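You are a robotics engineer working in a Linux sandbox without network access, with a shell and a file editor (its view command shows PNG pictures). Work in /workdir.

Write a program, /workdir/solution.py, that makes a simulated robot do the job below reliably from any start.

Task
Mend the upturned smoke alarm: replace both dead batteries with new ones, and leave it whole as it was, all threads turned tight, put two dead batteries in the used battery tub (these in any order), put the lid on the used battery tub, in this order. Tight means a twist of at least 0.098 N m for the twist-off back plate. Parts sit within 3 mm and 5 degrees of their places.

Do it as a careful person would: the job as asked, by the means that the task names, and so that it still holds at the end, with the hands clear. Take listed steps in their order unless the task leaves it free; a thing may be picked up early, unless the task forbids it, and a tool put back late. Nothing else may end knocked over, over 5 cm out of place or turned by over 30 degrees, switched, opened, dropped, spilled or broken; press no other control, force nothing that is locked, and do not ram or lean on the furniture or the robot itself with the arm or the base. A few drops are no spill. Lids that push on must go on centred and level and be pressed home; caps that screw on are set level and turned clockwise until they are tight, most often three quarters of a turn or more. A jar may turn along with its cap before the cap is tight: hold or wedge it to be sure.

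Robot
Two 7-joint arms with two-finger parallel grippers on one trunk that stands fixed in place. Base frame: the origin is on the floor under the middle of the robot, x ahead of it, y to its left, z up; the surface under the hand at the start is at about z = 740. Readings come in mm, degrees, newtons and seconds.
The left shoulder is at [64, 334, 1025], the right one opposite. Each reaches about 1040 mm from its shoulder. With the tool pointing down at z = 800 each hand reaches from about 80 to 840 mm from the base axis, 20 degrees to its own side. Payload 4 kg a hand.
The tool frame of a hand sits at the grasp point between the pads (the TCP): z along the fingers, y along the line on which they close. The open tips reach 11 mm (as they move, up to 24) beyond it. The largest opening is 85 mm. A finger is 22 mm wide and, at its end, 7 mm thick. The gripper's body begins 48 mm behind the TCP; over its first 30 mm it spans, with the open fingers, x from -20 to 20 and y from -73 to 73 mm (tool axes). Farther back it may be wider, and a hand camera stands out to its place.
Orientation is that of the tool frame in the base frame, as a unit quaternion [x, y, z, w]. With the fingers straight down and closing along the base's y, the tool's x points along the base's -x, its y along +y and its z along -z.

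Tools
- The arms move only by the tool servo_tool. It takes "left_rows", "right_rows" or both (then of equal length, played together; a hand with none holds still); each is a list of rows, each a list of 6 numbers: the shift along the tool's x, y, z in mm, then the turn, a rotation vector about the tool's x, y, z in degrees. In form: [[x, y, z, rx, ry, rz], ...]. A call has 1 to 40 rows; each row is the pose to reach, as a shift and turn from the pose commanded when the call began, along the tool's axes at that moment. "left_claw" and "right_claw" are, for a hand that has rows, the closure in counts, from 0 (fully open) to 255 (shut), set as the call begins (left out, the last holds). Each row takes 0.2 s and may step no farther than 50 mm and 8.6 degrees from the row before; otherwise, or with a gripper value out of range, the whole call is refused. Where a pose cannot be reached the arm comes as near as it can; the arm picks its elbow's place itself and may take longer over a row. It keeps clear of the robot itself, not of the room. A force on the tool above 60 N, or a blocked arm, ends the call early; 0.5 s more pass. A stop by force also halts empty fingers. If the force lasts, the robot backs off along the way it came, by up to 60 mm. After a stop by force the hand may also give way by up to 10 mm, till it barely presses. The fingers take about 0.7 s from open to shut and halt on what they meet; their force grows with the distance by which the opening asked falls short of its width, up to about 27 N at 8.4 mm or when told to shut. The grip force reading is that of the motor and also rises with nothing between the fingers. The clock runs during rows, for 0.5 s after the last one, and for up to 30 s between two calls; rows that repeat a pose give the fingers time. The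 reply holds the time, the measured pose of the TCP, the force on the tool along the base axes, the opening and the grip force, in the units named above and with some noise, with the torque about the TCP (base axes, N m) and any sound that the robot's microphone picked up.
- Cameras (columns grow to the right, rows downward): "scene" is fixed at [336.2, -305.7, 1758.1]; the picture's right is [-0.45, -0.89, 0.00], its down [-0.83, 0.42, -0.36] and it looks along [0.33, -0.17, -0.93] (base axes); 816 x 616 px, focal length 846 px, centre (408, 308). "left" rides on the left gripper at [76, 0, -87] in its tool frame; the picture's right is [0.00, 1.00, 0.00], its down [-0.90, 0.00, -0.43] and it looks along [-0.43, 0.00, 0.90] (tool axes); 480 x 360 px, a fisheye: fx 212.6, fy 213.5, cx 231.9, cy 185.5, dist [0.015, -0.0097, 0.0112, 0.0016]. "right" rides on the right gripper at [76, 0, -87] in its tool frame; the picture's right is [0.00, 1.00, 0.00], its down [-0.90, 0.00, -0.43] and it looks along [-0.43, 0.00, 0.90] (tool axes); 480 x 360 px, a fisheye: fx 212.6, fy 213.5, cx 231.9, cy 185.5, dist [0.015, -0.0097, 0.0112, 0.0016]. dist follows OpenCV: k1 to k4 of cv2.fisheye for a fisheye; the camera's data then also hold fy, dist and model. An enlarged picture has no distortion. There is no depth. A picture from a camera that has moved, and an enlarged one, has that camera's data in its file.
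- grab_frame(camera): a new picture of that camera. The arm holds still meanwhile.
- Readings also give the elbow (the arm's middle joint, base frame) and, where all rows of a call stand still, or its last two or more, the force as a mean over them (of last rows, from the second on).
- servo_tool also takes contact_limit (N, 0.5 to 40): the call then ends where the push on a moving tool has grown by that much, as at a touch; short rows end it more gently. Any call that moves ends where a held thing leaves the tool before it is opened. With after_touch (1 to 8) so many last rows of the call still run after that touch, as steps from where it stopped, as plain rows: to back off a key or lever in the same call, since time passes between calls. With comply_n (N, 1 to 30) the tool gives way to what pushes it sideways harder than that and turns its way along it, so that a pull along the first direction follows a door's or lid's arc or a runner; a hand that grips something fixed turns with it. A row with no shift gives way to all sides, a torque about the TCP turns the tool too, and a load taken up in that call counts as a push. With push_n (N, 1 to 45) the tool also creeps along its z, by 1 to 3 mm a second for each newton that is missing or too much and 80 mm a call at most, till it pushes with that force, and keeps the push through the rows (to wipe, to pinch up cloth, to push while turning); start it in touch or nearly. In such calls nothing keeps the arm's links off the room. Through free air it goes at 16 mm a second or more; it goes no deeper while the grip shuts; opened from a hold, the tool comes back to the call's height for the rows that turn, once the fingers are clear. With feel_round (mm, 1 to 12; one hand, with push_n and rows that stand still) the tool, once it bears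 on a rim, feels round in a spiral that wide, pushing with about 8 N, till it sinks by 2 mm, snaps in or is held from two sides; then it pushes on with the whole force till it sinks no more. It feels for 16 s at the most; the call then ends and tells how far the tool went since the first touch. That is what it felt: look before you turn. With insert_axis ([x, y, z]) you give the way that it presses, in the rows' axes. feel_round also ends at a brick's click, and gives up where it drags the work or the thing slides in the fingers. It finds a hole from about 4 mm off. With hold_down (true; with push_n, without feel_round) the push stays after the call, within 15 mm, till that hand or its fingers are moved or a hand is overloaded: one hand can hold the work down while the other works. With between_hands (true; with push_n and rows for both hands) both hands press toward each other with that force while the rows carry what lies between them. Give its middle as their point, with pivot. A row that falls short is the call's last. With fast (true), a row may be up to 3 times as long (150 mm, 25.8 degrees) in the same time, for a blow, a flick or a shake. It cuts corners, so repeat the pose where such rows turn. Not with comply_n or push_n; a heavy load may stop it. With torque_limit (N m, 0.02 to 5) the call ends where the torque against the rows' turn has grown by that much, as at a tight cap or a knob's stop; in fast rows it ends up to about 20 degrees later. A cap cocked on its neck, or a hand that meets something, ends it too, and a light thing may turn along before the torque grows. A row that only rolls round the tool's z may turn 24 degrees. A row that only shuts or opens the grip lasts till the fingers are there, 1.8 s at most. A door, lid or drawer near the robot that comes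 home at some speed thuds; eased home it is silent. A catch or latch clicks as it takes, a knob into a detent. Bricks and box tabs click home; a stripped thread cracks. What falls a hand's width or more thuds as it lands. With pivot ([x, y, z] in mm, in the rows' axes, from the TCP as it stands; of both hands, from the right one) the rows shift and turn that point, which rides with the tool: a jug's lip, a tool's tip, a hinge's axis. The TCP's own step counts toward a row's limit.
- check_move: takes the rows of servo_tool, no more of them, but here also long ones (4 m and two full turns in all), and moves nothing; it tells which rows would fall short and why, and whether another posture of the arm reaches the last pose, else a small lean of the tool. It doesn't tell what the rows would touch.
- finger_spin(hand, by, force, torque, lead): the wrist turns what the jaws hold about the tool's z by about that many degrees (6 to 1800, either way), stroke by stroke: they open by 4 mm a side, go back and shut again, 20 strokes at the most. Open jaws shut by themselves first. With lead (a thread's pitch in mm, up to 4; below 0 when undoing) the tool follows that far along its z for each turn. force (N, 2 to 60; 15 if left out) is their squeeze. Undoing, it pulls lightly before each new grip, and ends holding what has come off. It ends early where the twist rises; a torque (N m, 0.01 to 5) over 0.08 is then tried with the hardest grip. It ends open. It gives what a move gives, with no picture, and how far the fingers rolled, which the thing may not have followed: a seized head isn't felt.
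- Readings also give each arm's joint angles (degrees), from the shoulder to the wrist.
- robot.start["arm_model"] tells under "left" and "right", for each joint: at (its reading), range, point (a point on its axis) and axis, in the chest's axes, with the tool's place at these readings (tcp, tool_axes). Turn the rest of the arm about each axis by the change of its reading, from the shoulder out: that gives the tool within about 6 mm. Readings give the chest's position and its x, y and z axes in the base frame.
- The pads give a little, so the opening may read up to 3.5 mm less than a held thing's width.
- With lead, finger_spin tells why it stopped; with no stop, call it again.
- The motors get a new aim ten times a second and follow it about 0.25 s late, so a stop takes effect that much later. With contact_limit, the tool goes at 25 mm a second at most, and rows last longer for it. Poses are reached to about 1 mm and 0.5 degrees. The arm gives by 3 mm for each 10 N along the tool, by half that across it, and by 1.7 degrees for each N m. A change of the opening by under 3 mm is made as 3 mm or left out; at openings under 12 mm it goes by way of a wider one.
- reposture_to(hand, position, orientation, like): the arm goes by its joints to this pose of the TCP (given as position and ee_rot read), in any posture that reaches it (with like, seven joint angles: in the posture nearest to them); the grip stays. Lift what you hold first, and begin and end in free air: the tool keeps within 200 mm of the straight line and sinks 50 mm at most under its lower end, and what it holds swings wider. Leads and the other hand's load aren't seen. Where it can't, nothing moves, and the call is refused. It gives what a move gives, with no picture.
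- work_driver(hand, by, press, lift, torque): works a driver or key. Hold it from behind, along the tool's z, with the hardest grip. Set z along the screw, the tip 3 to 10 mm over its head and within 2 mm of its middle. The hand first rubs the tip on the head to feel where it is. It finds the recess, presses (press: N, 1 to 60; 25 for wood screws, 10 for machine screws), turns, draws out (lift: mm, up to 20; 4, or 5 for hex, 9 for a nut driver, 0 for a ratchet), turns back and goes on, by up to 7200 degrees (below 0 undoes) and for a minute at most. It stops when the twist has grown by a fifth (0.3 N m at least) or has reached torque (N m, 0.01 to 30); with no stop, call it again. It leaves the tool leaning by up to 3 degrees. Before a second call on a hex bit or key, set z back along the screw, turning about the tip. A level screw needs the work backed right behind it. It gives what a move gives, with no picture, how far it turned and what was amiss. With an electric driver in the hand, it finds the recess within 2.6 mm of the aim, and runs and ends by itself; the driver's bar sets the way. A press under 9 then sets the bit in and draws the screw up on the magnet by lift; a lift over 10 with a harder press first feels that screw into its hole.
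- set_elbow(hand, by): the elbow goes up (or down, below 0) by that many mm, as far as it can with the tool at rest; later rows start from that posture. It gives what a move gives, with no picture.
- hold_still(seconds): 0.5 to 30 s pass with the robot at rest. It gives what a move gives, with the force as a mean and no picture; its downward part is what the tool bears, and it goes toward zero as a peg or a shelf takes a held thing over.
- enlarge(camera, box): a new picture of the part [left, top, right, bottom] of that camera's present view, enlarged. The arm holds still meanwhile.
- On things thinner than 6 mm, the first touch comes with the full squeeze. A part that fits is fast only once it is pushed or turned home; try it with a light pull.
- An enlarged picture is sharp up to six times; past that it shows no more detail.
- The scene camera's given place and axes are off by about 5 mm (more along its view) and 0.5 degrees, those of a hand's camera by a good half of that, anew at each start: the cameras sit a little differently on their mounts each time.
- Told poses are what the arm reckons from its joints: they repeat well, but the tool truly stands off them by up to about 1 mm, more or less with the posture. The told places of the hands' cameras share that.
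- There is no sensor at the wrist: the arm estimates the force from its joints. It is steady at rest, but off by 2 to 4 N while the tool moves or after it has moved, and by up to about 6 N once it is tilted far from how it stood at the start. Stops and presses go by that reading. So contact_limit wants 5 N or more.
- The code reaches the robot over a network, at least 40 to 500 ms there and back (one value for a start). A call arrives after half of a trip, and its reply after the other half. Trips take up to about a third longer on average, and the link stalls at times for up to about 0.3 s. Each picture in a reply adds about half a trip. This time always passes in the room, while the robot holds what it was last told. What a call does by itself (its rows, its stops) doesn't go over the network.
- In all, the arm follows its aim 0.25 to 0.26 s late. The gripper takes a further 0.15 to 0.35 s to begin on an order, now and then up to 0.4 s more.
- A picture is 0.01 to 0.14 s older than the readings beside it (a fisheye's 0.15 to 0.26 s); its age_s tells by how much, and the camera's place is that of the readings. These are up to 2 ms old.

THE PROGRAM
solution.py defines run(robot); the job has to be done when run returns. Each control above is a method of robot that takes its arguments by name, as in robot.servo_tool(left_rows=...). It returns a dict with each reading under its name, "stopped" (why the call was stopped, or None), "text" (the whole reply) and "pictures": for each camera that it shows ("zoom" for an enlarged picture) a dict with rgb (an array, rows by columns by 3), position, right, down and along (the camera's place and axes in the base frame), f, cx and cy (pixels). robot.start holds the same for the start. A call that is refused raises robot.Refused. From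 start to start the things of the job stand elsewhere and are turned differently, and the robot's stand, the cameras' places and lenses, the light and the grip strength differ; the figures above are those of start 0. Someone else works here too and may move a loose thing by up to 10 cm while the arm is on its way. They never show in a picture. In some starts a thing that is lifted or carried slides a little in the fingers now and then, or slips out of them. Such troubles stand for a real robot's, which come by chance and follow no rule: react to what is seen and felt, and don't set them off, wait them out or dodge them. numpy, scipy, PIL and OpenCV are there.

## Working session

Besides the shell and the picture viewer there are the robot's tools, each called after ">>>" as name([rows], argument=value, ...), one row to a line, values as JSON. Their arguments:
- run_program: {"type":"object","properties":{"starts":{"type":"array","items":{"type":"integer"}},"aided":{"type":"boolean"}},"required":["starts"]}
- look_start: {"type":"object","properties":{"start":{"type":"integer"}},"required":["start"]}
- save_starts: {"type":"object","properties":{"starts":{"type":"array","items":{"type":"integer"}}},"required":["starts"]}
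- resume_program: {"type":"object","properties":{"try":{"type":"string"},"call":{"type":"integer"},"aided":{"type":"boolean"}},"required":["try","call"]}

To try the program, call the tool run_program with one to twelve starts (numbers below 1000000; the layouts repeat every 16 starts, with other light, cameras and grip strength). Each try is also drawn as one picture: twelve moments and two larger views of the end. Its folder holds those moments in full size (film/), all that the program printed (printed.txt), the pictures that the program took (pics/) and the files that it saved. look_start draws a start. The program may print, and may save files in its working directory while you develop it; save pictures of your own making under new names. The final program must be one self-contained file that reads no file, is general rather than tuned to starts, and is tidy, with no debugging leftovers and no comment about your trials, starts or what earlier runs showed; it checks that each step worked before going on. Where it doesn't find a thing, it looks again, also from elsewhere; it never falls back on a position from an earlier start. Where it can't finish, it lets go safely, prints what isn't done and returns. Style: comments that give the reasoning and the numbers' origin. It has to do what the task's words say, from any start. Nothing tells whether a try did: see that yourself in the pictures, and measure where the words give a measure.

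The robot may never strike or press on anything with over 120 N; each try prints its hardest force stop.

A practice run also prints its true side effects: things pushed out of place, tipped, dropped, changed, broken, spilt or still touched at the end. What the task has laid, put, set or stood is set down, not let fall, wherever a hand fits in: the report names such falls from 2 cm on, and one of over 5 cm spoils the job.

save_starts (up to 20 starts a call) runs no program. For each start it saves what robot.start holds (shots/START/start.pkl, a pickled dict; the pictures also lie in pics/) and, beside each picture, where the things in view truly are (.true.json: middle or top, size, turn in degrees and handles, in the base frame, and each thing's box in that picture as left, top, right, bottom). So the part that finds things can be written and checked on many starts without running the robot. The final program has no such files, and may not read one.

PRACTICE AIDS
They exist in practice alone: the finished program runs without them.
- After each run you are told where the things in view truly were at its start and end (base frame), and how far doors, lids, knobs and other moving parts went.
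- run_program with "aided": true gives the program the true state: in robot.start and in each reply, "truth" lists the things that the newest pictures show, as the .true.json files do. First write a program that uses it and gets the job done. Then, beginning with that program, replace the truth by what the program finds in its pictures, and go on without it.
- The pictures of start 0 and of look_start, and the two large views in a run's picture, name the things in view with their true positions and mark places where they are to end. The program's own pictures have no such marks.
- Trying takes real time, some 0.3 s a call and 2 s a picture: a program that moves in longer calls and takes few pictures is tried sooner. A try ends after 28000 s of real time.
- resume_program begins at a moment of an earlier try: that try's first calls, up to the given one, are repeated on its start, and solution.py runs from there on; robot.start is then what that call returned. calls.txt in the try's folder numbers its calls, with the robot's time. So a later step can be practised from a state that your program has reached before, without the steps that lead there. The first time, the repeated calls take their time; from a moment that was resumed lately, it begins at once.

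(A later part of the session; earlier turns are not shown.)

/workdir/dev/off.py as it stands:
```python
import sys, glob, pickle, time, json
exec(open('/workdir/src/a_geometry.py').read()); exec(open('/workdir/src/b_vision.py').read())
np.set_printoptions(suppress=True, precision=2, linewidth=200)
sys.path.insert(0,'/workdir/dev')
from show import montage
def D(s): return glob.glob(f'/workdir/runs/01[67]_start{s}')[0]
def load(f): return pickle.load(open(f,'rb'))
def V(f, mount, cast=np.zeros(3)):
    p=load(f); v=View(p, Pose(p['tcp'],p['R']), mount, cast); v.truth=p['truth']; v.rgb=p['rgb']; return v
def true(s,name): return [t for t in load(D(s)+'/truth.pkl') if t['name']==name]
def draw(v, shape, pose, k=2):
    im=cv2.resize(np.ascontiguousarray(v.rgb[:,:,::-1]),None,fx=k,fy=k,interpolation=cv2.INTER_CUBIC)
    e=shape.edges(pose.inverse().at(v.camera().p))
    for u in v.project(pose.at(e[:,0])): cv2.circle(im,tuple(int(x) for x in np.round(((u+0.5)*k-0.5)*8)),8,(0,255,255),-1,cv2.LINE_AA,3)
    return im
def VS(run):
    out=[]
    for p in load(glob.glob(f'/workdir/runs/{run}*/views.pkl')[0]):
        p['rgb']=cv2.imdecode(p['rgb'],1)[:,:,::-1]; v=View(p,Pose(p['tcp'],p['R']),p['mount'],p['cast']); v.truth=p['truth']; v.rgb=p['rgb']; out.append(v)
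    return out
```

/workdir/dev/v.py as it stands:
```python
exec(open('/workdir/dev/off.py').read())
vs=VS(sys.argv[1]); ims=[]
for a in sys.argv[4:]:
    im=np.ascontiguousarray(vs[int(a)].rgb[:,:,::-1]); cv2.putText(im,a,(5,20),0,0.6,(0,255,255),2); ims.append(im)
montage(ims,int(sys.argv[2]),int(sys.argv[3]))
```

View /workdir/runs/025_start42/film.png

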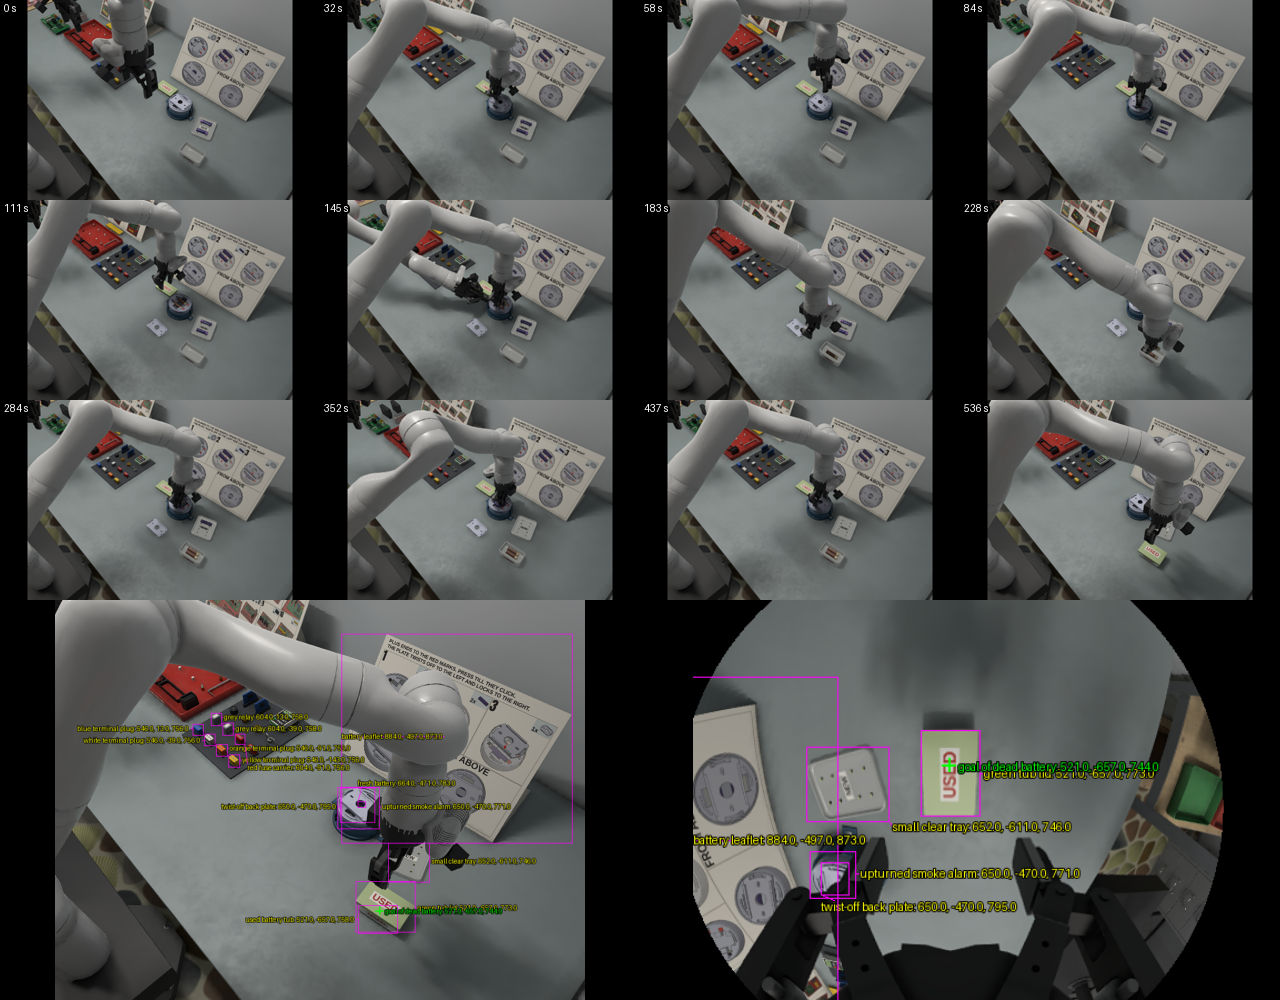

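```bash
cd /workdir && grep -n "lay_aside" -A22 runs/025_start46/log.txt | head -60; grep -n "locate\|fit " runs/025_start46/log.txt | cut -c1-170 | head -40
```

```text
67:> lay_aside
68-      #42 t75 r [ 700.6 -420.2  849.3] y124.7 F [ 0.1 -1.1  0.6] Tz -0.01 op 54.1   
69-      #43 t77 r [ 565.  -383.8  849.8] y89.8 F [0.4 1.  0.1] Tz 0.08 op 54.1   
70-      #44 t79 r [ 564.9 -383.8  786.9] y89.8 F [-0.1 -0.4  1. ] Tz 0.02 op 54.1   
71-> lower [ 565.2 -384.2  744.4] y-90.1 l[0. 0.] 4
72-> feel [ 565.2 -383.7  754.1] y89.9 l[0. 0.] 12
73-      #45 t81 r [ 565.4 -383.2  766.7] y89.8 F [ 0.3 -2.1  1.9] Tz 0.01 op 54.1 {'contact_limit': 6} (right hand): the force on the tool changed by as muc 
74-      #46 t83 r [ 565.1 -383.2  769.3] y89.8 F [ 0.3 -1.2  0.3] Tz -0.03 op 54.1   
75-      #47 t84 r [ 565.6 -383.8  766.6] y89.8 F [-0.8 -1.2  0.5] Tz -0.08 op 54.1 {'contact_limit': 6} (right hand): the force on the tool changed by as muc 
76-<  feel 12.50
77-<  lower 4.50
78-> put_down
79-      #48 t86 r [ 565.7 -383.9  766.6] y89.8 F [-0.8 -1.5  0.5] Tz -0.09 op 54.1   
80-      #49 t87 r [ 565.7 -383.9  766.6] y89.8 F [-0.7 -1.5  0.2] Tz -0.08 op 63.2 {'right_claw': 66}  
81-      #50 t88 r [ 565.7 -383.8  766.6] y89.8 F [-0.8 -1.5  0.6] Tz -0.06 op 63.2   
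82-      #51 t90 r [ 565.7 -384.   786.5] y89.8 F [-1.  -0.7 -0.2] Tz 0.1 op 63.2   
83-      #52 t92 r [ 565.8 -383.6  849.6] y89.8 F [ 0.5 -0.8  0.7] Tz -0.04 op 63.2   
84-> plate_is_off
85-> inspect back plate [ 565.6 -384.3  748.9] y-90.2 l[0. 0.] 
86-      #53 t94 r [ 565.5 -293.7  849.4] y89.8 F [-0.6 -1.7  1.7] Tz 0.11 op 45.2 {'right_claw': 120}  
87-      #54 view 17
88-<  inspect ( [ 565.6 -384.3  744.4] y90.6 l[0. 0.])
89-    fit back plate 1 [ 565.7 -384.2  744.4] y89.8 l[0. 0.] q0.95  TRUE d=[-0.3 -0.2  0.4] dy=179.8 tilt 0
17:    fit back plate 1 [ 699.7 -417.8  796. ] y89.8 l[0. 0.] q0.79  TRUE d=[-0.3  2.2  1. ] dy=179.8 tilt 0
36:    fit back plate 6 [ 700.4 -420.4  795.4] y-90.1 l[0. 0.] q0.96  TRUE d=[ 0.4 -0.4  0.4] dy=-0.1 tilt 0
43:> locate back plate 63.00
48:    fit back plate 1 [ 700.3 -420.2  795.4] y89.8 l[0. 0.] q0.94  TRUE d=[ 0.3 -0.2  0.4] dy=179.8 tilt 0
51:    fit back plate 2 [ 700.5 -420.3  795.4] y-90.2 l[0.  0.1] q0.95  TRUE d=[ 0.5 -0.3  0.4] dy=-0.2 tilt 0
52:<  locate [ 700.5 -420.3  795.4] y-90.2 l[0.  0.1]
65:    fit rim 1 [ 700.3 -420.3  789.7] y-90.1 l[0. 0.] q0.44  TRUE d=[ 0.3 -0.3 18.7] dy=-1.1 tilt 0
66:    fit rim 1 [ 700.9 -421.3  795.4] y-90.1 l[0. 0.] q0.34  TRUE d=[ 0.9 -1.3 24.4] dy=-1.1 tilt 0
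89:    fit back plate 1 [ 565.7 -384.2  744.4] y89.8 l[0. 0.] q0.95  TRUE d=[-0.3 -0.2  0.4] dy=179.8 tilt 0
94:    fit open alarm 1 [ 700.  -420.4  790. ] y91.1 l[0. 0.] q0.99  TRUE d=[ 0.  -0.4 19. ] dy=-179.9 tilt 0
101:    fit tub 1 [ 540.5 -255.8  774.6] y77.4 l[0. 0.] q0.97  TRUE d=[ 0.5  0.2 16.6] dy=-0.6 tilt 0
106:    fit open alarm 1 [ 699.9 -420.2  790. ] y91.1 l[0. 0.] q0.98  TRUE d=[-0.1 -0.2 19. ] dy=-179.9 tilt 0
117:    fit open alarm 1 [ 700.6 -420.8  790. ] y-89.4 l[0. 0.] q0.77  TRUE d=[-0.4 -0.8 19. ] dy=-0.4 tilt 0
135:    fit tub 1 [ 540.2 -255.7  774.6] y77.4 l[0. 0.] q0.97  TRUE d=[ 0.2  0.3 16.6] dy=-0.6 tilt 0
154:    fit tub 1 [ 540.  -255.6  774.6] y77.3 l[0. 0.] q0.97  TRUE d=[-0.  -0.6 16.6] dy=-0.7 tilt 0
163:    fit tub 1 [ 540.1 -255.6  774.6] y77.3 l[0. 0.] q0.95  TRUE d=[ 0.1 -0.6 16.6] dy=-0.7 tilt 0
168:    fit open alarm 1 [ 700.3 -420.7  790. ] y90.7 l[0. 0.] q0.99  TRUE d=[-0.7 -0.7 19. ] dy=179.7 tilt 0
179:    fit open alarm 1 [ 700.7 -420.9  790. ] y-89.5 l[0. 0.] q0.74  TRUE d=[-0.3 -0.9 19. ] dy=-0.5 tilt 0
198:    fit tub 1 [ 540.2 -255.7  774.6] y77.3 l[0. 0.] q0.97  TRUE d=[ 0.2 -0.7 16.6] dy=-0.7 tilt 0
219:    fit tub 1 [ 540.1 -255.6  774.6] y77.2 l[0. 0.] q0.97  TRUE d=[ 0.1 -0.6 16.6] dy=0.2 tilt 0
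224:> locate new battery 26.00  [ 686.1 -421.   782.5] y-89.5 l[0. 0.]
229:    fit new battery 1 [ 549.5 -503.3  746.4] y65.3 l[0. 0.] q0.59  TRUE d=[-0.5 -0.3 -4.6] dy=179.3 tilt 0
235:    fit new battery 3 [ 549.6 -503.6  750.9] y-114.8 l[ 0.3 -0.1] q0.81  TRUE d=[-0.4 -0.6 -0.1] dy=-0.8 tilt 0
236:<  locate [ 549.6 -503.6  750.9] y-114.8 l[ 0.3 -0.1]
250:    fit open alarm 1 [ 700.8 -421.   790. ] y-89.4 l[0. 0.] q0.68  TRUE d=[-0.2 -1.  19. ] dy=-0.4 tilt 0
270:    fit open alarm 1 [ 699.6 -420.8  790. ] y90.5 l[0. 0.] q0.99  TRUE d=[-0.4 -0.8 19. ] dy=179.5 tilt 0
273:> locate new battery 26.00  [ 714.2 -420.7  782.5] y-89.5 l[0. 0.]
280:    fit new battery 1 [ 592.6 -524.6  746.4] y65.1 l[0. 0.] q0.74  TRUE d=[-0.4 -1.6 -4.6] dy=-0.9 tilt 0
286:    fit new battery 3 [ 593. -524.  750.] y65.0 l[-0.6  0.3] q0.90  TRUE d=[ 0. -1. -1.] dy=-1.0 tilt 0
287:<  locate [ 593. -524.  750.] y65.0 l[-0.6  0.3]
302:    fit open alarm 1 [ 700.1 -420.6  790. ] y-89.4 l[0. 0.] q0.68  TRUE d=[ 0.1 -0.6 19. ] dy=-0.4 tilt 0
327:    fit open alarm 1 [ 700.8 -420.5  790. ] y89.9 l[0. 0.] q0.99  TRUE d=[-0.2 -0.5 19. ] dy=179.9 tilt 0
330:> locate back plate 63.00
335:    fit back plate 1 [ 565.8 -384.3  744.4] y89.8 l[0. 0.] q0.95  TRUE d=[-0.2 -0.3  0.4] dy=179.8 tilt 0
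338:    fit back plate 2 [ 565.9 -384.1  744.9] y-90.2 l[-0.1  0. ] q0.97  TRUE d=[-0.1 -0.1  0.9] dy=-0.2 tilt 0
339:<  locate [ 565.9 -384.1  744.9] y-90.2 l[-0.1  0. ]
353:    fit back plate 1 [ 700.8 -420.2  807.1] y-60.3 l[-0.1 -0. ] q0.99  TRUE d=[-0.2 -0.2  0.1] dy=-0.3 tilt 0
354:    fit back plate 1 [ 700.9 -420.5  806.3] y-60.3 l[-2.4 -1.3] q0.65  TRUE d=[-0.1 -0.5 -0.7] dy=-0.3 tilt 0
355:    fit back plate 1 [ 702.1 -422.5  805. ] y-60.3 l[1.3 0.8] q0.41  TRUE d=[ 1.1 -2.5 -2. ] dy=-0.3 tilt 0
356:    fit back plate 1 [ 698.6 -416.5  807.4] y-60.3 l[2.2 1.3] q0.31  TRUE d=[-2.4  3.5  0.4] dy=-0.3 tilt 0
```

```bash
cd /workdir && sed -n 52,67p runs/025_start46/log.txt | cut -c1-200; ls runs/025_start46/film; grep -h "> lower" -A4 runs/025_start4[357]/log.txt | head -7 | cut -c1-200; python3 dev/v.py 025_start46 3 420 16 17 18
```

```text
<  locate [ 700.5 -420.3  795.4] y-90.2 l[0.  0.1]
> grip back plate [ 700.5 -420.3  795.4] y-90.2 l[0.  0.1] [ 700.4 -420.4  795.4] y-90.1 l[0. 0.]
      #35 t63 r [ 701.1 -420.6  849.8] y89.8 F [-0.5  0.2  0.5] Tz 0.0 op 62.7 {'right_claw': 66}  
      #36 t64 r [ 699.9 -419.6  830. ] y89.9 F [-0.3 -0.6  0.2] Tz -0.15 op 62.7   
> feel [ 700.5 -420.3  812.5] y89.8 l[0. 0.] 2.00
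      #37 t67 r [ 700.9 -419.8  812.8] y89.9 F [-0.9 -0.1  1.8] Tz 0.01 op 62.7 {'contact_limit': 6}  
<  feel 0.31
      #38 t69 r [ 700.9 -419.8  813.1] y89.9 F [-1.  -0.3  2.1] Tz 0.02 op 54.1 {'right_claw': 255}  
   held [ -0.5   0.  -17.7] y180.0 l[0. 0.]  TRUE d=[ 0.9 -0.3  0.4] dy=-0.1 tilt 0
> undo_plate
      #39 t71 r [ 700.7 -419.8  813.3] y124.7 F [-0.7 -0.4  3.8] Tz 0.09 op 54.1   
      #40 t73 r [ 700.5 -420.6  819.4] y124.7 F [ 0.6 -1.   0.4] Tz 0.04 op 54.1   
      #41 view 16
    fit rim 1 [ 700.3 -420.3  789.7] y-90.1 l[0. 0.] q0.44  TRUE d=[ 0.3 -0.3 18.7] dy=-1.1 tilt 0
    fit rim 1 [ 700.9 -421.3  795.4] y-90.1 l[0. 0.] q0.34  TRUE d=[ 0.9 -1.3 24.4] dy=-1.1 tilt 0
> lay_aside
00_0s.png
01_27s.png
02_49s.png
03_75s.png
04_100s.png
05_134s.png
06_160s.png
07_203s.png
08_257s.png
09_318s.png
10_373s.png
11_441s.png
> lower [ 510.5 -419.   744.7] y-90.0 l[0. 0.] 4
> feel [ 510.5 -419.1  753.8] y90.0 l[0.2 0. ] 12
      #45 t72 r [ 511.1 -419.3  762.4] y90.2 F [0.4 1.4 0.2] Tz 0.22 op 54.0 {'contact_limit': 6}  (right hand): the force on the tool changed by as mu 
<  feel 8.60
<  lower 0.60
--
> lower [ 388.2 -259.   750.7] y40.8 l[0. 0.] 16
```

View /workdir/v.png

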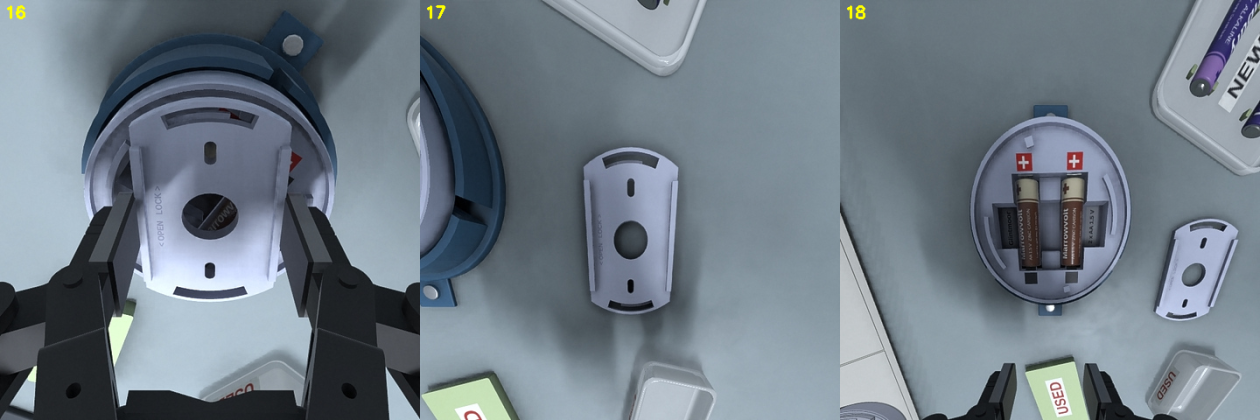

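>>> run_program(starts=[48,49,50,51,52,53,54,55,56,57,58,59], aided=true)

```text
start 48: the program ran to its end; ended at 499 s after 258 calls; force stops 0; side effects: none; picture: runs/026_start48/film.png
truly, at the start (base frame, mm): fresh battery middle [664.0, -638.0, 751.0], turned -53.0 degrees; fresh battery middle [702.0, -610.0, 751.0], turned 127.0 degrees; twist-off back plate middle [700.0, -420.0, 795.0], turned -90.0 degrees; used battery tub top [693.0, -233.0, 744.0], turned 92.0 degrees; used battery tub middle [693.0, -233.0, 758.0], turned 92.0 degrees; orange terminal plug middle [596.0, -41.0, 756.0], turned -90.0 degrees; white terminal plug middle [596.0, 11.0, 756.0], turned -90.0 degrees; yellow terminal plug middle [596.0, -93.0, 756.0], turned -90.0 degrees; blue terminal plug middle [596.0, 63.0, 756.0], turned -90.0 degrees; grey relay middle [654.0, 11.0, 758.0], turned -90.0 degrees; red fuse carrier middle [654.0, -41.0, 756.0], turned -90.0 degrees; grey relay middle [654.0, 63.0, 758.0], turned -90.0 degrees; red fuse carrier middle [654.0, -93.0, 756.0], turned -90.0 degrees; dark parts holder middle [695.0, -15.0, 748.0], turned -90.0 degrees
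truly, at the end (base frame, mm): fresh battery middle [686.0, -420.0, 783.0], turned -91.0 degrees; fresh battery middle [715.0, -421.0, 783.0], turned -91.0 degrees; twist-off back plate middle [700.0, -420.0, 795.0], turned -92.0 degrees; used battery tub top [695.0, -234.0, 744.0], turned 92.0 degrees; used battery tub middle [695.0, -234.0, 758.0], turned 92.0 degrees; green tub lid middle [695.0, -234.0, 773.0], turned -88.0 degrees; wing nut middle [712.0, -93.0, 755.0], turned -90.0 degrees; red fuse carrier middle [654.0, -93.0, 756.0], turned -90.0 degrees; upturned smoke alarm middle [700.0, -420.0, 771.0], turned -92.0 degrees; yellow terminal plug middle [596.0, -93.0, 756.0], turned -90.0 degrees; display unit middle [783.0, -67.0, 757.0], turned -90.0 degrees; brass thumb nut middle [712.0, -41.0, 753.0], turned -90.0 degrees; red fuse carrier middle [654.0, -41.0, 756.0], turned -90.0 degrees; orange terminal plug middle [596.0, -41.0, 756.0], turned -90.0 degrees; dark parts holder middle [695.0, -15.0, 748.0], turned -90.0 degrees; brass thumb nut middle [712.0, 11.0, 753.0], turned -90.0 degrees
The job is done.

start 49: the program ran to its end; ended at 432 s after 254 calls; force stops 0; side effects: none; picture: runs/026_start49/film.png
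truly, at the start (base frame, mm): fresh battery middle [583.0, -549.0, 751.0], turned -97.0 degrees; fresh battery middle [630.0, -555.0, 751.0], turned 83.0 degrees; twist-off back plate middle [650.0, -420.0, 795.0], turned -90.0 degrees; dead battery middle [635.0, -421.0, 783.0], turned -90.0 degrees; dead battery middle [664.0, -421.0, 783.0], turned -90.0 degrees; used battery tub top [573.0, -246.0, 744.0], turned -117.0 degrees; used battery tub middle [573.0, -246.0, 758.0], turned -117.0 degrees; white terminal plug middle [546.0, 11.0, 756.0], turned -90.0 degrees; orange terminal plug middle [546.0, -41.0, 756.0], turned -90.0 degrees; blue terminal plug middle [546.0, 63.0, 756.0], turned -90.0 degrees; yellow terminal plug middle [546.0, -93.0, 756.0], turned -90.0 degrees; small clear tray middle [607.0, -552.0, 746.0], turned -97.0 degrees; grey relay middle [604.0, 11.0, 758.0], turned -90.0 degrees; red fuse carrier middle [604.0, -41.0, 756.0], turned -90.0 degrees; upturned smoke alarm middle [650.0, -420.0, 771.0], turned -90.0 degrees; grey relay middle [604.0, 63.0, 758.0], turned -90.0 degrees
truly, at the end (base frame, mm): fresh battery middle [635.0, -420.0, 783.0], turned -91.0 degrees; fresh battery middle [664.0, -421.0, 783.0], turned -92.0 degrees; twist-off back plate middle [650.0, -420.0, 795.0], turned -92.0 degrees; used battery tub top [572.0, -246.0, 744.0], turned -117.0 degrees; used battery tub middle [572.0, -246.0, 758.0], turned -117.0 degrees; green tub lid middle [572.0, -246.0, 773.0], turned -117.0 degrees; yellow terminal plug middle [546.0, -93.0, 756.0], turned -90.0 degrees; red fuse carrier middle [604.0, -93.0, 756.0], turned -90.0 degrees; upturned smoke alarm middle [650.0, -420.0, 771.0], turned -92.0 degrees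; wing nut middle [662.0, -93.0, 755.0], turned -90.0 degrees; orange terminal plug middle [546.0, -41.0, 756.0], turned -90.0 degrees; red fuse carrier middle [604.0, -41.0, 756.0], turned -90.0 degrees; brass thumb nut middle [662.0, -41.0, 753.0], turned -90.0 degrees; display unit middle [733.0, -67.0, 757.0], turned -90.0 degrees; dark parts holder middle [645.0, -15.0, 748.0], turned -90.0 degrees; grey relay middle [604.0, 11.0, 758.0], turned -90.0 degrees
The job is done.

start 50: the program ran to its end; ended at 501 s after 260 calls; force stops 0; side effects: none; picture: runs/026_start50/film.png
truly, at the start (base frame, mm): fresh battery middle [640.0, -591.0, 751.0], turned -106.0 degrees; fresh battery middle [686.0, -605.0, 751.0], turned 74.0 degrees; twist-off back plate middle [750.0, -470.0, 795.0], turned -90.0 degrees; dead battery middle [764.0, -471.0, 783.0], turned -90.0 degrees; used battery tub top [622.0, -467.0, 744.0], turned 0.0 degrees; used battery tub middle [622.0, -467.0, 758.0], turned 0.0 degrees; white terminal plug middle [646.0, -39.0, 756.0], turned -90.0 degrees; orange terminal plug middle [646.0, -91.0, 756.0], turned -90.0 degrees; blue terminal plug middle [646.0, 13.0, 756.0], turned -90.0 degrees; yellow terminal plug middle [646.0, -143.0, 756.0], turned -90.0 degrees; grey relay middle [704.0, -39.0, 758.0], turned -90.0 degrees; grey relay middle [704.0, 13.0, 758.0], turned -90.0 degrees; red fuse carrier middle [704.0, -91.0, 756.0], turned -90.0 degrees; red fuse carrier middle [704.0, -143.0, 756.0], turned -90.0 degrees; dark parts holder middle [745.0, -65.0, 748.0], turned -90.0 degrees; brass thumb nut middle [762.0, -39.0, 753.0], turned -90.0 degrees
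truly, at the end (base frame, mm): fresh battery middle [764.0, -471.0, 783.0], turned -91.0 degrees; fresh battery middle [735.0, -470.0, 783.0], turned -91.0 degrees; twist-off back plate middle [750.0, -470.0, 795.0], turned -92.0 degrees; dead battery middle [623.0, -451.0, 751.0], turned 0.0 degrees; used battery tub top [623.0, -466.0, 744.0], turned 0.0 degrees; used battery tub middle [623.0, -466.0, 758.0], turned 0.0 degrees; green tub lid middle [623.0, -466.0, 773.0], turned 0.0 degrees; upturned smoke alarm middle [750.0, -470.0, 771.0], turned -91.0 degrees; small clear tray middle [663.0, -598.0, 746.0], turned -107.0 degrees; battery leaflet middle [971.0, -466.0, 873.0], turned -90.0 degrees; yellow terminal plug middle [646.0, -143.0, 756.0], turned -90.0 degrees; red fuse carrier middle [704.0, -143.0, 756.0], turned -90.0 degrees; wing nut middle [762.0, -143.0, 755.0], turned -90.0 degrees; blue terminal plug middle [646.0, 13.0, 756.0], turned -90.0 degrees; orange terminal plug middle [646.0, -91.0, 756.0], turned -90.0 degrees; white terminal plug middle [646.0, -39.0, 756.0], turned -90.0 degrees
The job is done.

start 51: the program ran to its end; ended at 441 s after 261 calls; force stops 0; side effects: none; picture: runs/026_start51/film.png
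truly, at the start (base frame, mm): fresh battery middle [628.0, -616.0, 751.0], turned -76.0 degrees; fresh battery middle [674.0, -604.0, 751.0], turned 104.0 degrees; twist-off back plate middle [650.0, -420.0, 795.0], turned -90.0 degrees; dead battery middle [664.0, -421.0, 783.0], turned -90.0 degrees; used battery tub top [517.0, -431.0, 744.0], turned -148.0 degrees; used battery tub middle [517.0, -431.0, 758.0], turned -148.0 degrees; yellow terminal plug middle [546.0, -93.0, 756.0], turned -90.0 degrees; orange terminal plug middle [546.0, -41.0, 756.0], turned -90.0 degrees; white terminal plug middle [546.0, 11.0, 756.0], turned -90.0 degrees; red fuse carrier middle [604.0, -93.0, 756.0], turned -90.0 degrees; red fuse carrier middle [604.0, -41.0, 756.0], turned -90.0 degrees; blue terminal plug middle [546.0, 63.0, 756.0], turned -90.0 degrees; grey relay middle [604.0, 11.0, 758.0], turned -90.0 degrees; grey relay middle [604.0, 63.0, 758.0], turned -90.0 degrees; wing nut middle [662.0, -93.0, 755.0], turned -90.0 degrees; brass thumb nut middle [662.0, -41.0, 753.0], turned -90.0 degrees
truly, at the end (base frame, mm): fresh battery middle [635.0, -420.0, 783.0], turned -91.0 degrees; fresh battery middle [664.0, -421.0, 783.0], turned -91.0 degrees; twist-off back plate middle [650.0, -420.0, 795.0], turned -92.0 degrees; used battery tub top [518.0, -431.0, 744.0], turned -148.0 degrees; used battery tub middle [518.0, -431.0, 758.0], turned -148.0 degrees; green tub lid middle [518.0, -431.0, 773.0], turned 32.0 degrees; upturned smoke alarm middle [650.0, -420.0, 771.0], turned -92.0 degrees; small clear tray middle [650.0, -610.0, 746.0], turned -76.0 degrees; blue terminal plug middle [546.0, 63.0, 756.0], turned -90.0 degrees; white terminal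 plug middle [546.0, 11.0, 756.0], turned -90.0 degrees; orange terminal plug middle [546.0, -41.0, 756.0], turned -90.0 degrees; grey relay middle [604.0, 63.0, 758.0], turned -90.0 degrees; grey relay middle [604.0, 11.0, 758.0], turned -90.0 degrees; battery leaflet middle [881.0, -382.0, 873.0], turned -93.0 degrees; yellow terminal plug middle [546.0, -93.0, 756.0], turned -90.0 degrees; red fuse carrier middle [604.0, -93.0, 756.0], turned -90.0 degrees
The job is done.

start 52: the program ran to its end; ended at 484 s after 261 calls; force stops 0; side effects: none; picture: runs/026_start52/film.png
truly, at the start (base frame, mm): fresh battery middle [674.0, -583.0, 751.0], turned -88.0 degrees; fresh battery middle [722.0, -582.0, 751.0], turned 92.0 degrees; twist-off back plate middle [650.0, -420.0, 795.0], turned -90.0 degrees; dead battery middle [664.0, -421.0, 783.0], turned -90.0 degrees; used battery tub top [554.0, -219.0, 744.0], turned 0.0 degrees; used battery tub middle [554.0, -219.0, 758.0], turned 0.0 degrees; upturned smoke alarm middle [650.0, -420.0, 771.0], turned -90.0 degrees; yellow terminal plug middle [546.0, -93.0, 756.0], turned -90.0 degrees; orange terminal plug middle [546.0, -41.0, 756.0], turned -90.0 degrees; white terminal plug middle [546.0, 11.0, 756.0], turned -90.0 degrees; red fuse carrier middle [604.0, -93.0, 756.0], turned -90.0 degrees; red fuse carrier middle [604.0, -41.0, 756.0], turned -90.0 degrees; blue terminal plug middle [546.0, 63.0, 756.0], turned -90.0 degrees; grey relay middle [604.0, 11.0, 758.0], turned -90.0 degrees; grey relay middle [604.0, 63.0, 758.0], turned -90.0 degrees; brass thumb nut middle [662.0, -41.0, 753.0], turned -90.0 degrees
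truly, at the end (base frame, mm): fresh battery middle [635.0, -420.0, 783.0], turned -91.0 degrees; fresh battery middle [664.0, -421.0, 783.0], turned -92.0 degrees; twist-off back plate middle [650.0, -420.0, 795.0], turned -93.0 degrees; used battery tub top [556.0, -219.0, 744.0], turned 0.0 degrees; used battery tub middle [556.0, -219.0, 758.0], turned 0.0 degrees; green tub lid middle [556.0, -219.0, 773.0], turned 0.0 degrees; yellow terminal plug middle [546.0, -93.0, 756.0], turned -90.0 degrees; red fuse carrier middle [604.0, -93.0, 756.0], turned -90.0 degrees; wing nut middle [662.0, -93.0, 755.0], turned -90.0 degrees; orange terminal plug middle [546.0, -41.0, 756.0], turned -90.0 degrees; red fuse carrier middle [604.0, -41.0, 756.0], turned -90.0 degrees; upturned smoke alarm middle [650.0, -420.0, 771.0], turned -92.0 degrees; brass thumb nut middle [662.0, -41.0, 753.0], turned -90.0 degrees; display unit middle [733.0, -67.0, 757.0], turned -90.0 degrees; white terminal plug middle [546.0, 11.0, 756.0], turned -90.0 degrees; dark parts holder middle [645.0, -15.0, 748.0], turned -90.0 degrees
The job is done.

start 53: the program ran to its end; ended at 493 s after 269 calls; force stops 0; side effects: none; picture: runs/026_start53/film.png
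truly, at the start (base frame, mm): fresh battery middle [634.0, -647.0, 751.0], turned -52.0 degrees; fresh battery middle [672.0, -617.0, 751.0], turned 128.0 degrees; twist-off back plate middle [650.0, -420.0, 795.0], turned -90.0 degrees; dead battery middle [665.0, -421.0, 783.0], turned -90.0 degrees; used battery tub top [408.0, -268.0, 744.0], turned -151.0 degrees; used battery tub middle [408.0, -268.0, 758.0], turned -151.0 degrees; small clear tray middle [653.0, -632.0, 746.0], turned -52.0 degrees; upturned smoke alarm middle [650.0, -420.0, 771.0], turned -90.0 degrees; yellow terminal plug middle [546.0, -93.0, 756.0], turned -90.0 degrees; orange terminal plug middle [546.0, -41.0, 756.0], turned -90.0 degrees; white terminal plug middle [546.0, 11.0, 756.0], turned -90.0 degrees; red fuse carrier middle [604.0, -93.0, 756.0], turned -90.0 degrees; red fuse carrier middle [604.0, -41.0, 756.0], turned -90.0 degrees; blue terminal plug middle [546.0, 63.0, 756.0], turned -90.0 degrees; grey relay middle [604.0, 11.0, 758.0], turned -90.0 degrees; grey relay middle [604.0, 63.0, 758.0], turned -90.0 degrees
truly, at the end (base frame, mm): fresh battery middle [636.0, -420.0, 783.0], turned -91.0 degrees; fresh battery middle [665.0, -421.0, 783.0], turned -91.0 degrees; twist-off back plate middle [650.0, -420.0, 795.0], turned -92.0 degrees; used battery tub top [410.0, -268.0, 744.0], turned -151.0 degrees; used battery tub middle [410.0, -268.0, 758.0], turned -151.0 degrees; green tub lid middle [410.0, -268.0, 773.0], turned 29.0 degrees; yellow terminal plug middle [546.0, -93.0, 756.0], turned -90.0 degrees; red fuse carrier middle [604.0, -93.0, 756.0], turned -90.0 degrees; orange terminal plug middle [546.0, -41.0, 756.0], turned -90.0 degrees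; upturned smoke alarm middle [650.0, -420.0, 771.0], turned -92.0 degrees; blue terminal plug middle [546.0, 63.0, 756.0], turned -90.0 degrees; white terminal plug middle [546.0, 11.0, 756.0], turned -90.0 degrees; red fuse carrier middle [604.0, -41.0, 756.0], turned -90.0 degrees; wing nut middle [662.0, -93.0, 755.0], turned -90.0 degrees; grey relay middle [604.0, 63.0, 758.0], turned -90.0 degrees; grey relay middle [604.0, 11.0, 758.0], turned -90.0 degrees
While trying to set the back plate on: it slipped out of the fingers
The job is done.

start 54: the program ran to its end; ended at 472 s after 315 calls; force stops 0; side effects: none; picture: runs/026_start54/film.png
truly, at the start (base frame, mm): fresh battery middle [736.0, -563.0, 751.0], turned -85.0 degrees; fresh battery middle [784.0, -559.0, 751.0], turned 95.0 degrees; twist-off back plate middle [700.0, -420.0, 795.0], turned -90.0 degrees; dead battery middle [714.0, -421.0, 783.0], turned -90.0 degrees; used battery tub top [618.0, -231.0, 744.0], turned 24.0 degrees; used battery tub middle [618.0, -231.0, 758.0], turned 24.0 degrees; orange terminal plug middle [596.0, -41.0, 756.0], turned -90.0 degrees; white terminal plug middle [596.0, 11.0, 756.0], turned -90.0 degrees; yellow terminal plug middle [596.0, -93.0, 756.0], turned -90.0 degrees; blue terminal plug middle [596.0, 63.0, 756.0], turned -90.0 degrees; upturned smoke alarm middle [700.0, -420.0, 771.0], turned -90.0 degrees; grey relay middle [654.0, 11.0, 758.0], turned -90.0 degrees; red fuse carrier middle [654.0, -41.0, 756.0], turned -90.0 degrees; red fuse carrier middle [654.0, -93.0, 756.0], turned -90.0 degrees; grey relay middle [654.0, 63.0, 758.0], turned -90.0 degrees
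truly, at the end (base frame, mm): fresh battery middle [714.0, -421.0, 783.0], turned -91.0 degrees; fresh battery middle [685.0, -420.0, 783.0], turned -91.0 degrees; twist-off back plate middle [700.0, -420.0, 795.0], turned -93.0 degrees; used battery tub top [620.0, -230.0, 744.0], turned 24.0 degrees; used battery tub middle [620.0, -230.0, 758.0], turned 24.0 degrees; green tub lid middle [620.0, -230.0, 773.0], turned 24.0 degrees; yellow terminal plug middle [596.0, -93.0, 756.0], turned -90.0 degrees; red fuse carrier middle [654.0, -93.0, 756.0], turned -90.0 degrees; wing nut middle [712.0, -93.0, 755.0], turned -90.0 degrees; orange terminal plug middle [596.0, -41.0, 756.0], turned -90.0 degrees; upturned smoke alarm middle [700.0, -420.0, 771.0], turned -91.0 degrees; red fuse carrier middle [654.0, -41.0, 756.0], turned -90.0 degrees; brass thumb nut middle [712.0, -41.0, 753.0], turned -90.0 degrees; display unit middle [783.0, -67.0, 757.0], turned -90.0 degrees; dark parts holder middle [695.0, -15.0, 748.0], turned -90.0 degrees; white terminal plug middle [596.0, 11.0, 756.0], turned -90.0 degrees
While trying to fit the second new battery: the cell doesn't snap into its bay
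The job is done.

start 55: the program ran to its end; ended at 403 s after 254 calls; force stops 0; side effects: none; picture: runs/026_start55/film.png
truly, at the start (base frame, mm): fresh battery middle [659.0, -625.0, 751.0], turned -92.0 degrees; fresh battery middle [707.0, -626.0, 751.0], turned 88.0 degrees; twist-off back plate middle [650.0, -420.0, 795.0], turned -90.0 degrees; dead battery middle [665.0, -421.0, 783.0], turned -90.0 degrees; used battery tub top [548.0, -574.0, 744.0], turned 89.0 degrees; used battery tub middle [548.0, -574.0, 758.0], turned 89.0 degrees; yellow terminal plug middle [546.0, -93.0, 756.0], turned -90.0 degrees; orange terminal plug middle [546.0, -41.0, 756.0], turned -90.0 degrees; white terminal plug middle [546.0, 11.0, 756.0], turned -90.0 degrees; upturned smoke alarm middle [650.0, -420.0, 771.0], turned -90.0 degrees; red fuse carrier middle [604.0, -93.0, 756.0], turned -90.0 degrees; red fuse carrier middle [604.0, -41.0, 756.0], turned -90.0 degrees; blue terminal plug middle [546.0, 63.0, 756.0], turned -90.0 degrees; grey relay middle [604.0, 11.0, 758.0], turned -90.0 degrees; grey relay middle [604.0, 63.0, 758.0], turned -90.0 degrees; brass thumb nut middle [662.0, -41.0, 753.0], turned -90.0 degrees
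truly, at the end (base frame, mm): fresh battery middle [636.0, -420.0, 783.0], turned -91.0 degrees; fresh battery middle [665.0, -421.0, 783.0], turned -91.0 degrees; twist-off back plate middle [650.0, -420.0, 795.0], turned -92.0 degrees; used battery tub top [550.0, -574.0, 744.0], turned 89.0 degrees; used battery tub middle [550.0, -574.0, 758.0], turned 89.0 degrees; green tub lid middle [550.0, -574.0, 773.0], turned -91.0 degrees; small clear tray middle [683.0, -626.0, 746.0], turned -92.0 degrees; upturned smoke alarm middle [650.0, -420.0, 771.0], turned -91.0 degrees; blue terminal plug middle [546.0, 63.0, 756.0], turned -90.0 degrees; white terminal plug middle [546.0, 11.0, 756.0], turned -90.0 degrees; orange terminal plug middle [546.0, -41.0, 756.0], turned -90.0 degrees; battery leaflet middle [882.0, -454.0, 873.0], turned -93.0 degrees; grey relay middle [604.0, 63.0, 758.0], turned -90.0 degrees; grey relay middle [604.0, 11.0, 758.0], turned -90.0 degrees; yellow terminal plug middle [546.0, -93.0, 756.0], turned -90.0 degrees; red fuse carrier middle [604.0, -41.0, 756.0], turned -90.0 degrees
The job is done.

start 56: the program ran to its end; ended at 386 s after 254 calls; force stops 0; side effects: none; picture: runs/026_start56/film.png
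truly, at the start (base frame, mm): fresh battery middle [527.0, -602.0, 751.0], turned -100.0 degrees; fresh battery middle [575.0, -610.0, 751.0], turned 80.0 degrees; twist-off back plate middle [650.0, -420.0, 795.0], turned -90.0 degrees; dead battery middle [664.0, -421.0, 783.0], turned -90.0 degrees; used battery tub top [538.0, -235.0, 744.0], turned 165.0 degrees; used battery tub middle [538.0, -235.0, 758.0], turned 165.0 degrees; small clear tray middle [551.0, -606.0, 746.0], turned -100.0 degrees; orange terminal plug middle [546.0, -41.0, 756.0], turned -90.0 degrees; white terminal plug middle [546.0, 11.0, 756.0], turned -90.0 degrees; yellow terminal plug middle [546.0, -93.0, 756.0], turned -90.0 degrees; blue terminal plug middle [546.0, 63.0, 756.0], turned -90.0 degrees; red fuse carrier middle [604.0, -41.0, 756.0], turned -90.0 degrees; grey relay middle [604.0, 11.0, 758.0], turned -90.0 degrees; red fuse carrier middle [604.0, -93.0, 756.0], turned -90.0 degrees; grey relay middle [604.0, 63.0, 758.0], turned -90.0 degrees; upturned smoke alarm middle [650.0, -420.0, 771.0], turned -90.0 degrees
truly, at the end (base frame, mm): fresh battery middle [664.0, -421.0, 783.0], turned -92.0 degrees; fresh battery middle [635.0, -420.0, 783.0], turned -92.0 degrees; twist-off back plate middle [650.0, -420.0, 795.0], turned -92.0 degrees; used battery tub top [539.0, -235.0, 744.0], turned 165.0 degrees; used battery tub middle [539.0, -235.0, 758.0], turned 165.0 degrees; green tub lid middle [539.0, -235.0, 773.0], turned -15.0 degrees; yellow terminal plug middle [546.0, -93.0, 756.0], turned -90.0 degrees; red fuse carrier middle [604.0, -93.0, 756.0], turned -90.0 degrees; wing nut middle [662.0, -93.0, 755.0], turned -90.0 degrees; orange terminal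 plug middle [546.0, -41.0, 756.0], turned -90.0 degrees; upturned smoke alarm middle [650.0, -420.0, 771.0], turned -92.0 degrees; red fuse carrier middle [604.0, -41.0, 756.0], turned -90.0 degrees; brass thumb nut middle [662.0, -41.0, 753.0], turned -90.0 degrees; white terminal plug middle [546.0, 11.0, 756.0], turned -90.0 degrees; grey relay middle [604.0, 11.0, 758.0], turned -90.0 degrees; dark parts holder middle [645.0, -15.0, 748.0], turned -90.0 degrees
The job is done.

start 57: the program ran to its end; ended at 420 s after 260 calls; force stops 0; side effects: none; picture: runs/026_start57/film.png
truly, at the start (base frame, mm): fresh battery middle [601.0, -551.0, 751.0], turned -121.0 degrees; fresh battery middle [642.0, -576.0, 751.0], turned 59.0 degrees; twist-off back plate middle [650.0, -420.0, 795.0], turned -90.0 degrees; dead battery middle [665.0, -421.0, 783.0], turned -90.0 degrees; used battery tub top [587.0, -230.0, 744.0], turned -167.0 degrees; used battery tub middle [587.0, -230.0, 758.0], turned -167.0 degrees; white terminal plug middle [546.0, 11.0, 756.0], turned -90.0 degrees; orange terminal plug middle [546.0, -41.0, 756.0], turned -90.0 degrees; blue terminal plug middle [546.0, 63.0, 756.0], turned -90.0 degrees; yellow terminal plug middle [546.0, -93.0, 756.0], turned -90.0 degrees; grey relay middle [604.0, 11.0, 758.0], turned -90.0 degrees; red fuse carrier middle [604.0, -41.0, 756.0], turned -90.0 degrees; grey relay middle [604.0, 63.0, 758.0], turned -90.0 degrees; red fuse carrier middle [604.0, -93.0, 756.0], turned -90.0 degrees; upturned smoke alarm middle [650.0, -420.0, 771.0], turned -90.0 degrees; dark parts holder middle [645.0, -15.0, 748.0], turned -90.0 degrees
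truly, at the end (base frame, mm): fresh battery middle [636.0, -420.0, 783.0], turned -91.0 degrees; fresh battery middle [665.0, -421.0, 783.0], turned -92.0 degrees; twist-off back plate middle [650.0, -420.0, 795.0], turned -92.0 degrees; dead battery middle [594.0, -243.0, 751.0], turned 13.0 degrees; used battery tub top [589.0, -229.0, 744.0], turned -167.0 degrees; used battery tub middle [589.0, -229.0, 758.0], turned -167.0 degrees; green tub lid middle [589.0, -229.0, 773.0], turned 13.0 degrees; red fuse carrier middle [604.0, -93.0, 756.0], turned -90.0 degrees; yellow terminal plug middle [546.0, -93.0, 756.0], turned -90.0 degrees; wing nut middle [662.0, -93.0, 755.0], turned -90.0 degrees; upturned smoke alarm middle [650.0, -420.0, 771.0], turned -92.0 degrees; red fuse carrier middle [604.0, -41.0, 756.0], turned -90.0 degrees; orange terminal plug middle [546.0, -41.0, 756.0], turned -90.0 degrees; brass thumb nut middle [662.0, -41.0, 753.0], turned -90.0 degrees; display unit middle [733.0, -67.0, 757.0], turned -90.0 degrees; dark parts holder middle [645.0, -15.0, 748.0], turned -90.0 degrees
The job is done.

start 58: the program ran to its end; ended at 410 s after 258 calls; force stops 0; side effects: none; picture: runs/026_start58/film.png
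truly, at the start (base frame, mm): fresh battery middle [629.0, -619.0, 751.0], turned -70.0 degrees; fresh battery middle [674.0, -602.0, 751.0], turned 110.0 degrees; twist-off back plate middle [650.0, -470.0, 795.0], turned -90.0 degrees; dead battery middle [664.0, -471.0, 783.0], turned -90.0 degrees; used battery tub top [521.0, -656.0, 744.0], turned -81.0 degrees; used battery tub middle [521.0, -656.0, 758.0], turned -81.0 degrees; orange terminal plug middle [546.0, -91.0, 756.0], turned -90.0 degrees; white terminal plug middle [546.0, -39.0, 756.0], turned -90.0 degrees; yellow terminal plug middle [546.0, -143.0, 756.0], turned -90.0 degrees; blue terminal plug middle [546.0, 13.0, 756.0], turned -90.0 degrees; red fuse carrier middle [604.0, -91.0, 756.0], turned -90.0 degrees; grey relay middle [604.0, -39.0, 758.0], turned -90.0 degrees; red fuse carrier middle [604.0, -143.0, 756.0], turned -90.0 degrees; grey relay middle [604.0, 13.0, 758.0], turned -90.0 degrees; upturned smoke alarm middle [650.0, -470.0, 771.0], turned -90.0 degrees; dark parts holder middle [645.0, -65.0, 748.0], turned -90.0 degrees
truly, at the end (base frame, mm): fresh battery middle [636.0, -470.0, 783.0], turned -91.0 degrees; fresh battery middle [664.0, -471.0, 783.0], turned -91.0 degrees; twist-off back plate middle [650.0, -470.0, 795.0], turned -93.0 degrees; used battery tub top [522.0, -657.0, 744.0], turned -81.0 degrees; used battery tub middle [522.0, -657.0, 758.0], turned -81.0 degrees; green tub lid middle [522.0, -657.0, 773.0], turned -81.0 degrees; small clear tray middle [652.0, -610.0, 746.0], turned -70.0 degrees; upturned smoke alarm middle [650.0, -470.0, 771.0], turned -91.0 degrees; blue terminal plug middle [546.0, 13.0, 756.0], turned -90.0 degrees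; white terminal plug middle [546.0, -39.0, 756.0], turned -90.0 degrees; grey relay middle [604.0, 13.0, 758.0], turned -90.0 degrees; orange terminal plug middle [546.0, -91.0, 756.0], turned -90.0 degrees; grey relay middle [604.0, -39.0, 758.0], turned -90.0 degrees; battery leaflet middle [884.0, -497.0, 873.0], turned -84.0 degrees; yellow terminal plug middle [546.0, -143.0, 756.0], turned -90.0 degrees; red fuse carrier middle [604.0, -91.0, 756.0], turned -90.0 degrees
The job is done.

start 59: the program ran to its end; ended at 436 s after 258 calls; force stops 0; side effects: none; picture: runs/026_start59/film.png
truly, at the start (base frame, mm): fresh battery middle [637.0, -639.0, 751.0], turned -61.0 degrees; fresh battery middle [679.0, -616.0, 751.0], turned 119.0 degrees; twist-off back plate middle [650.0, -420.0, 795.0], turned -90.0 degrees; dead battery middle [665.0, -421.0, 783.0], turned -90.0 degrees; used battery tub top [389.0, -260.0, 744.0], turned -139.0 degrees; used battery tub middle [389.0, -260.0, 758.0], turned -139.0 degrees; orange terminal plug middle [546.0, -41.0, 756.0], turned -90.0 degrees; white terminal plug middle [546.0, 11.0, 756.0], turned -90.0 degrees; yellow terminal plug middle [546.0, -93.0, 756.0], turned -90.0 degrees; red fuse carrier middle [604.0, -41.0, 756.0], turned -90.0 degrees; grey relay middle [604.0, 11.0, 758.0], turned -90.0 degrees; red fuse carrier middle [604.0, -93.0, 756.0], turned -90.0 degrees; blue terminal plug middle [546.0, 63.0, 756.0], turned -90.0 degrees; grey relay middle [604.0, 63.0, 758.0], turned -90.0 degrees; brass thumb nut middle [662.0, -41.0, 753.0], turned -90.0 degrees; brass thumb nut middle [662.0, 11.0, 753.0], turned -90.0 degrees
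truly, at the end (base frame, mm): fresh battery middle [636.0, -420.0, 783.0], turned -91.0 degrees; fresh battery middle [665.0, -421.0, 783.0], turned -91.0 degrees; twist-off back plate middle [650.0, -420.0, 795.0], turned -92.0 degrees; used battery tub top [383.0, -201.0, 744.0], turned -140.0 degrees; used battery tub middle [383.0, -201.0, 758.0], turned -140.0 degrees; green tub lid middle [383.0, -201.0, 773.0], turned 40.0 degrees; yellow terminal plug middle [546.0, -93.0, 756.0], turned -90.0 degrees; orange terminal plug middle [546.0, -41.0, 756.0], turned -90.0 degrees; red fuse carrier middle [604.0, -93.0, 756.0], turned -90.0 degrees; white terminal plug middle [546.0, 11.0, 756.0], turned -90.0 degrees; red fuse carrier middle [604.0, -41.0, 756.0], turned -90.0 degrees; blue terminal plug middle [546.0, 63.0, 756.0], turned -90.0 degrees; wing nut middle [662.0, -93.0, 755.0], turned -90.0 degrees; grey relay middle [604.0, 11.0, 758.0], turned -90.0 degrees; grey relay middle [604.0, 63.0, 758.0], turned -90.0 degrees; brass thumb nut middle [662.0, -41.0, 753.0], turned -90.0 degrees
The job is done.
```

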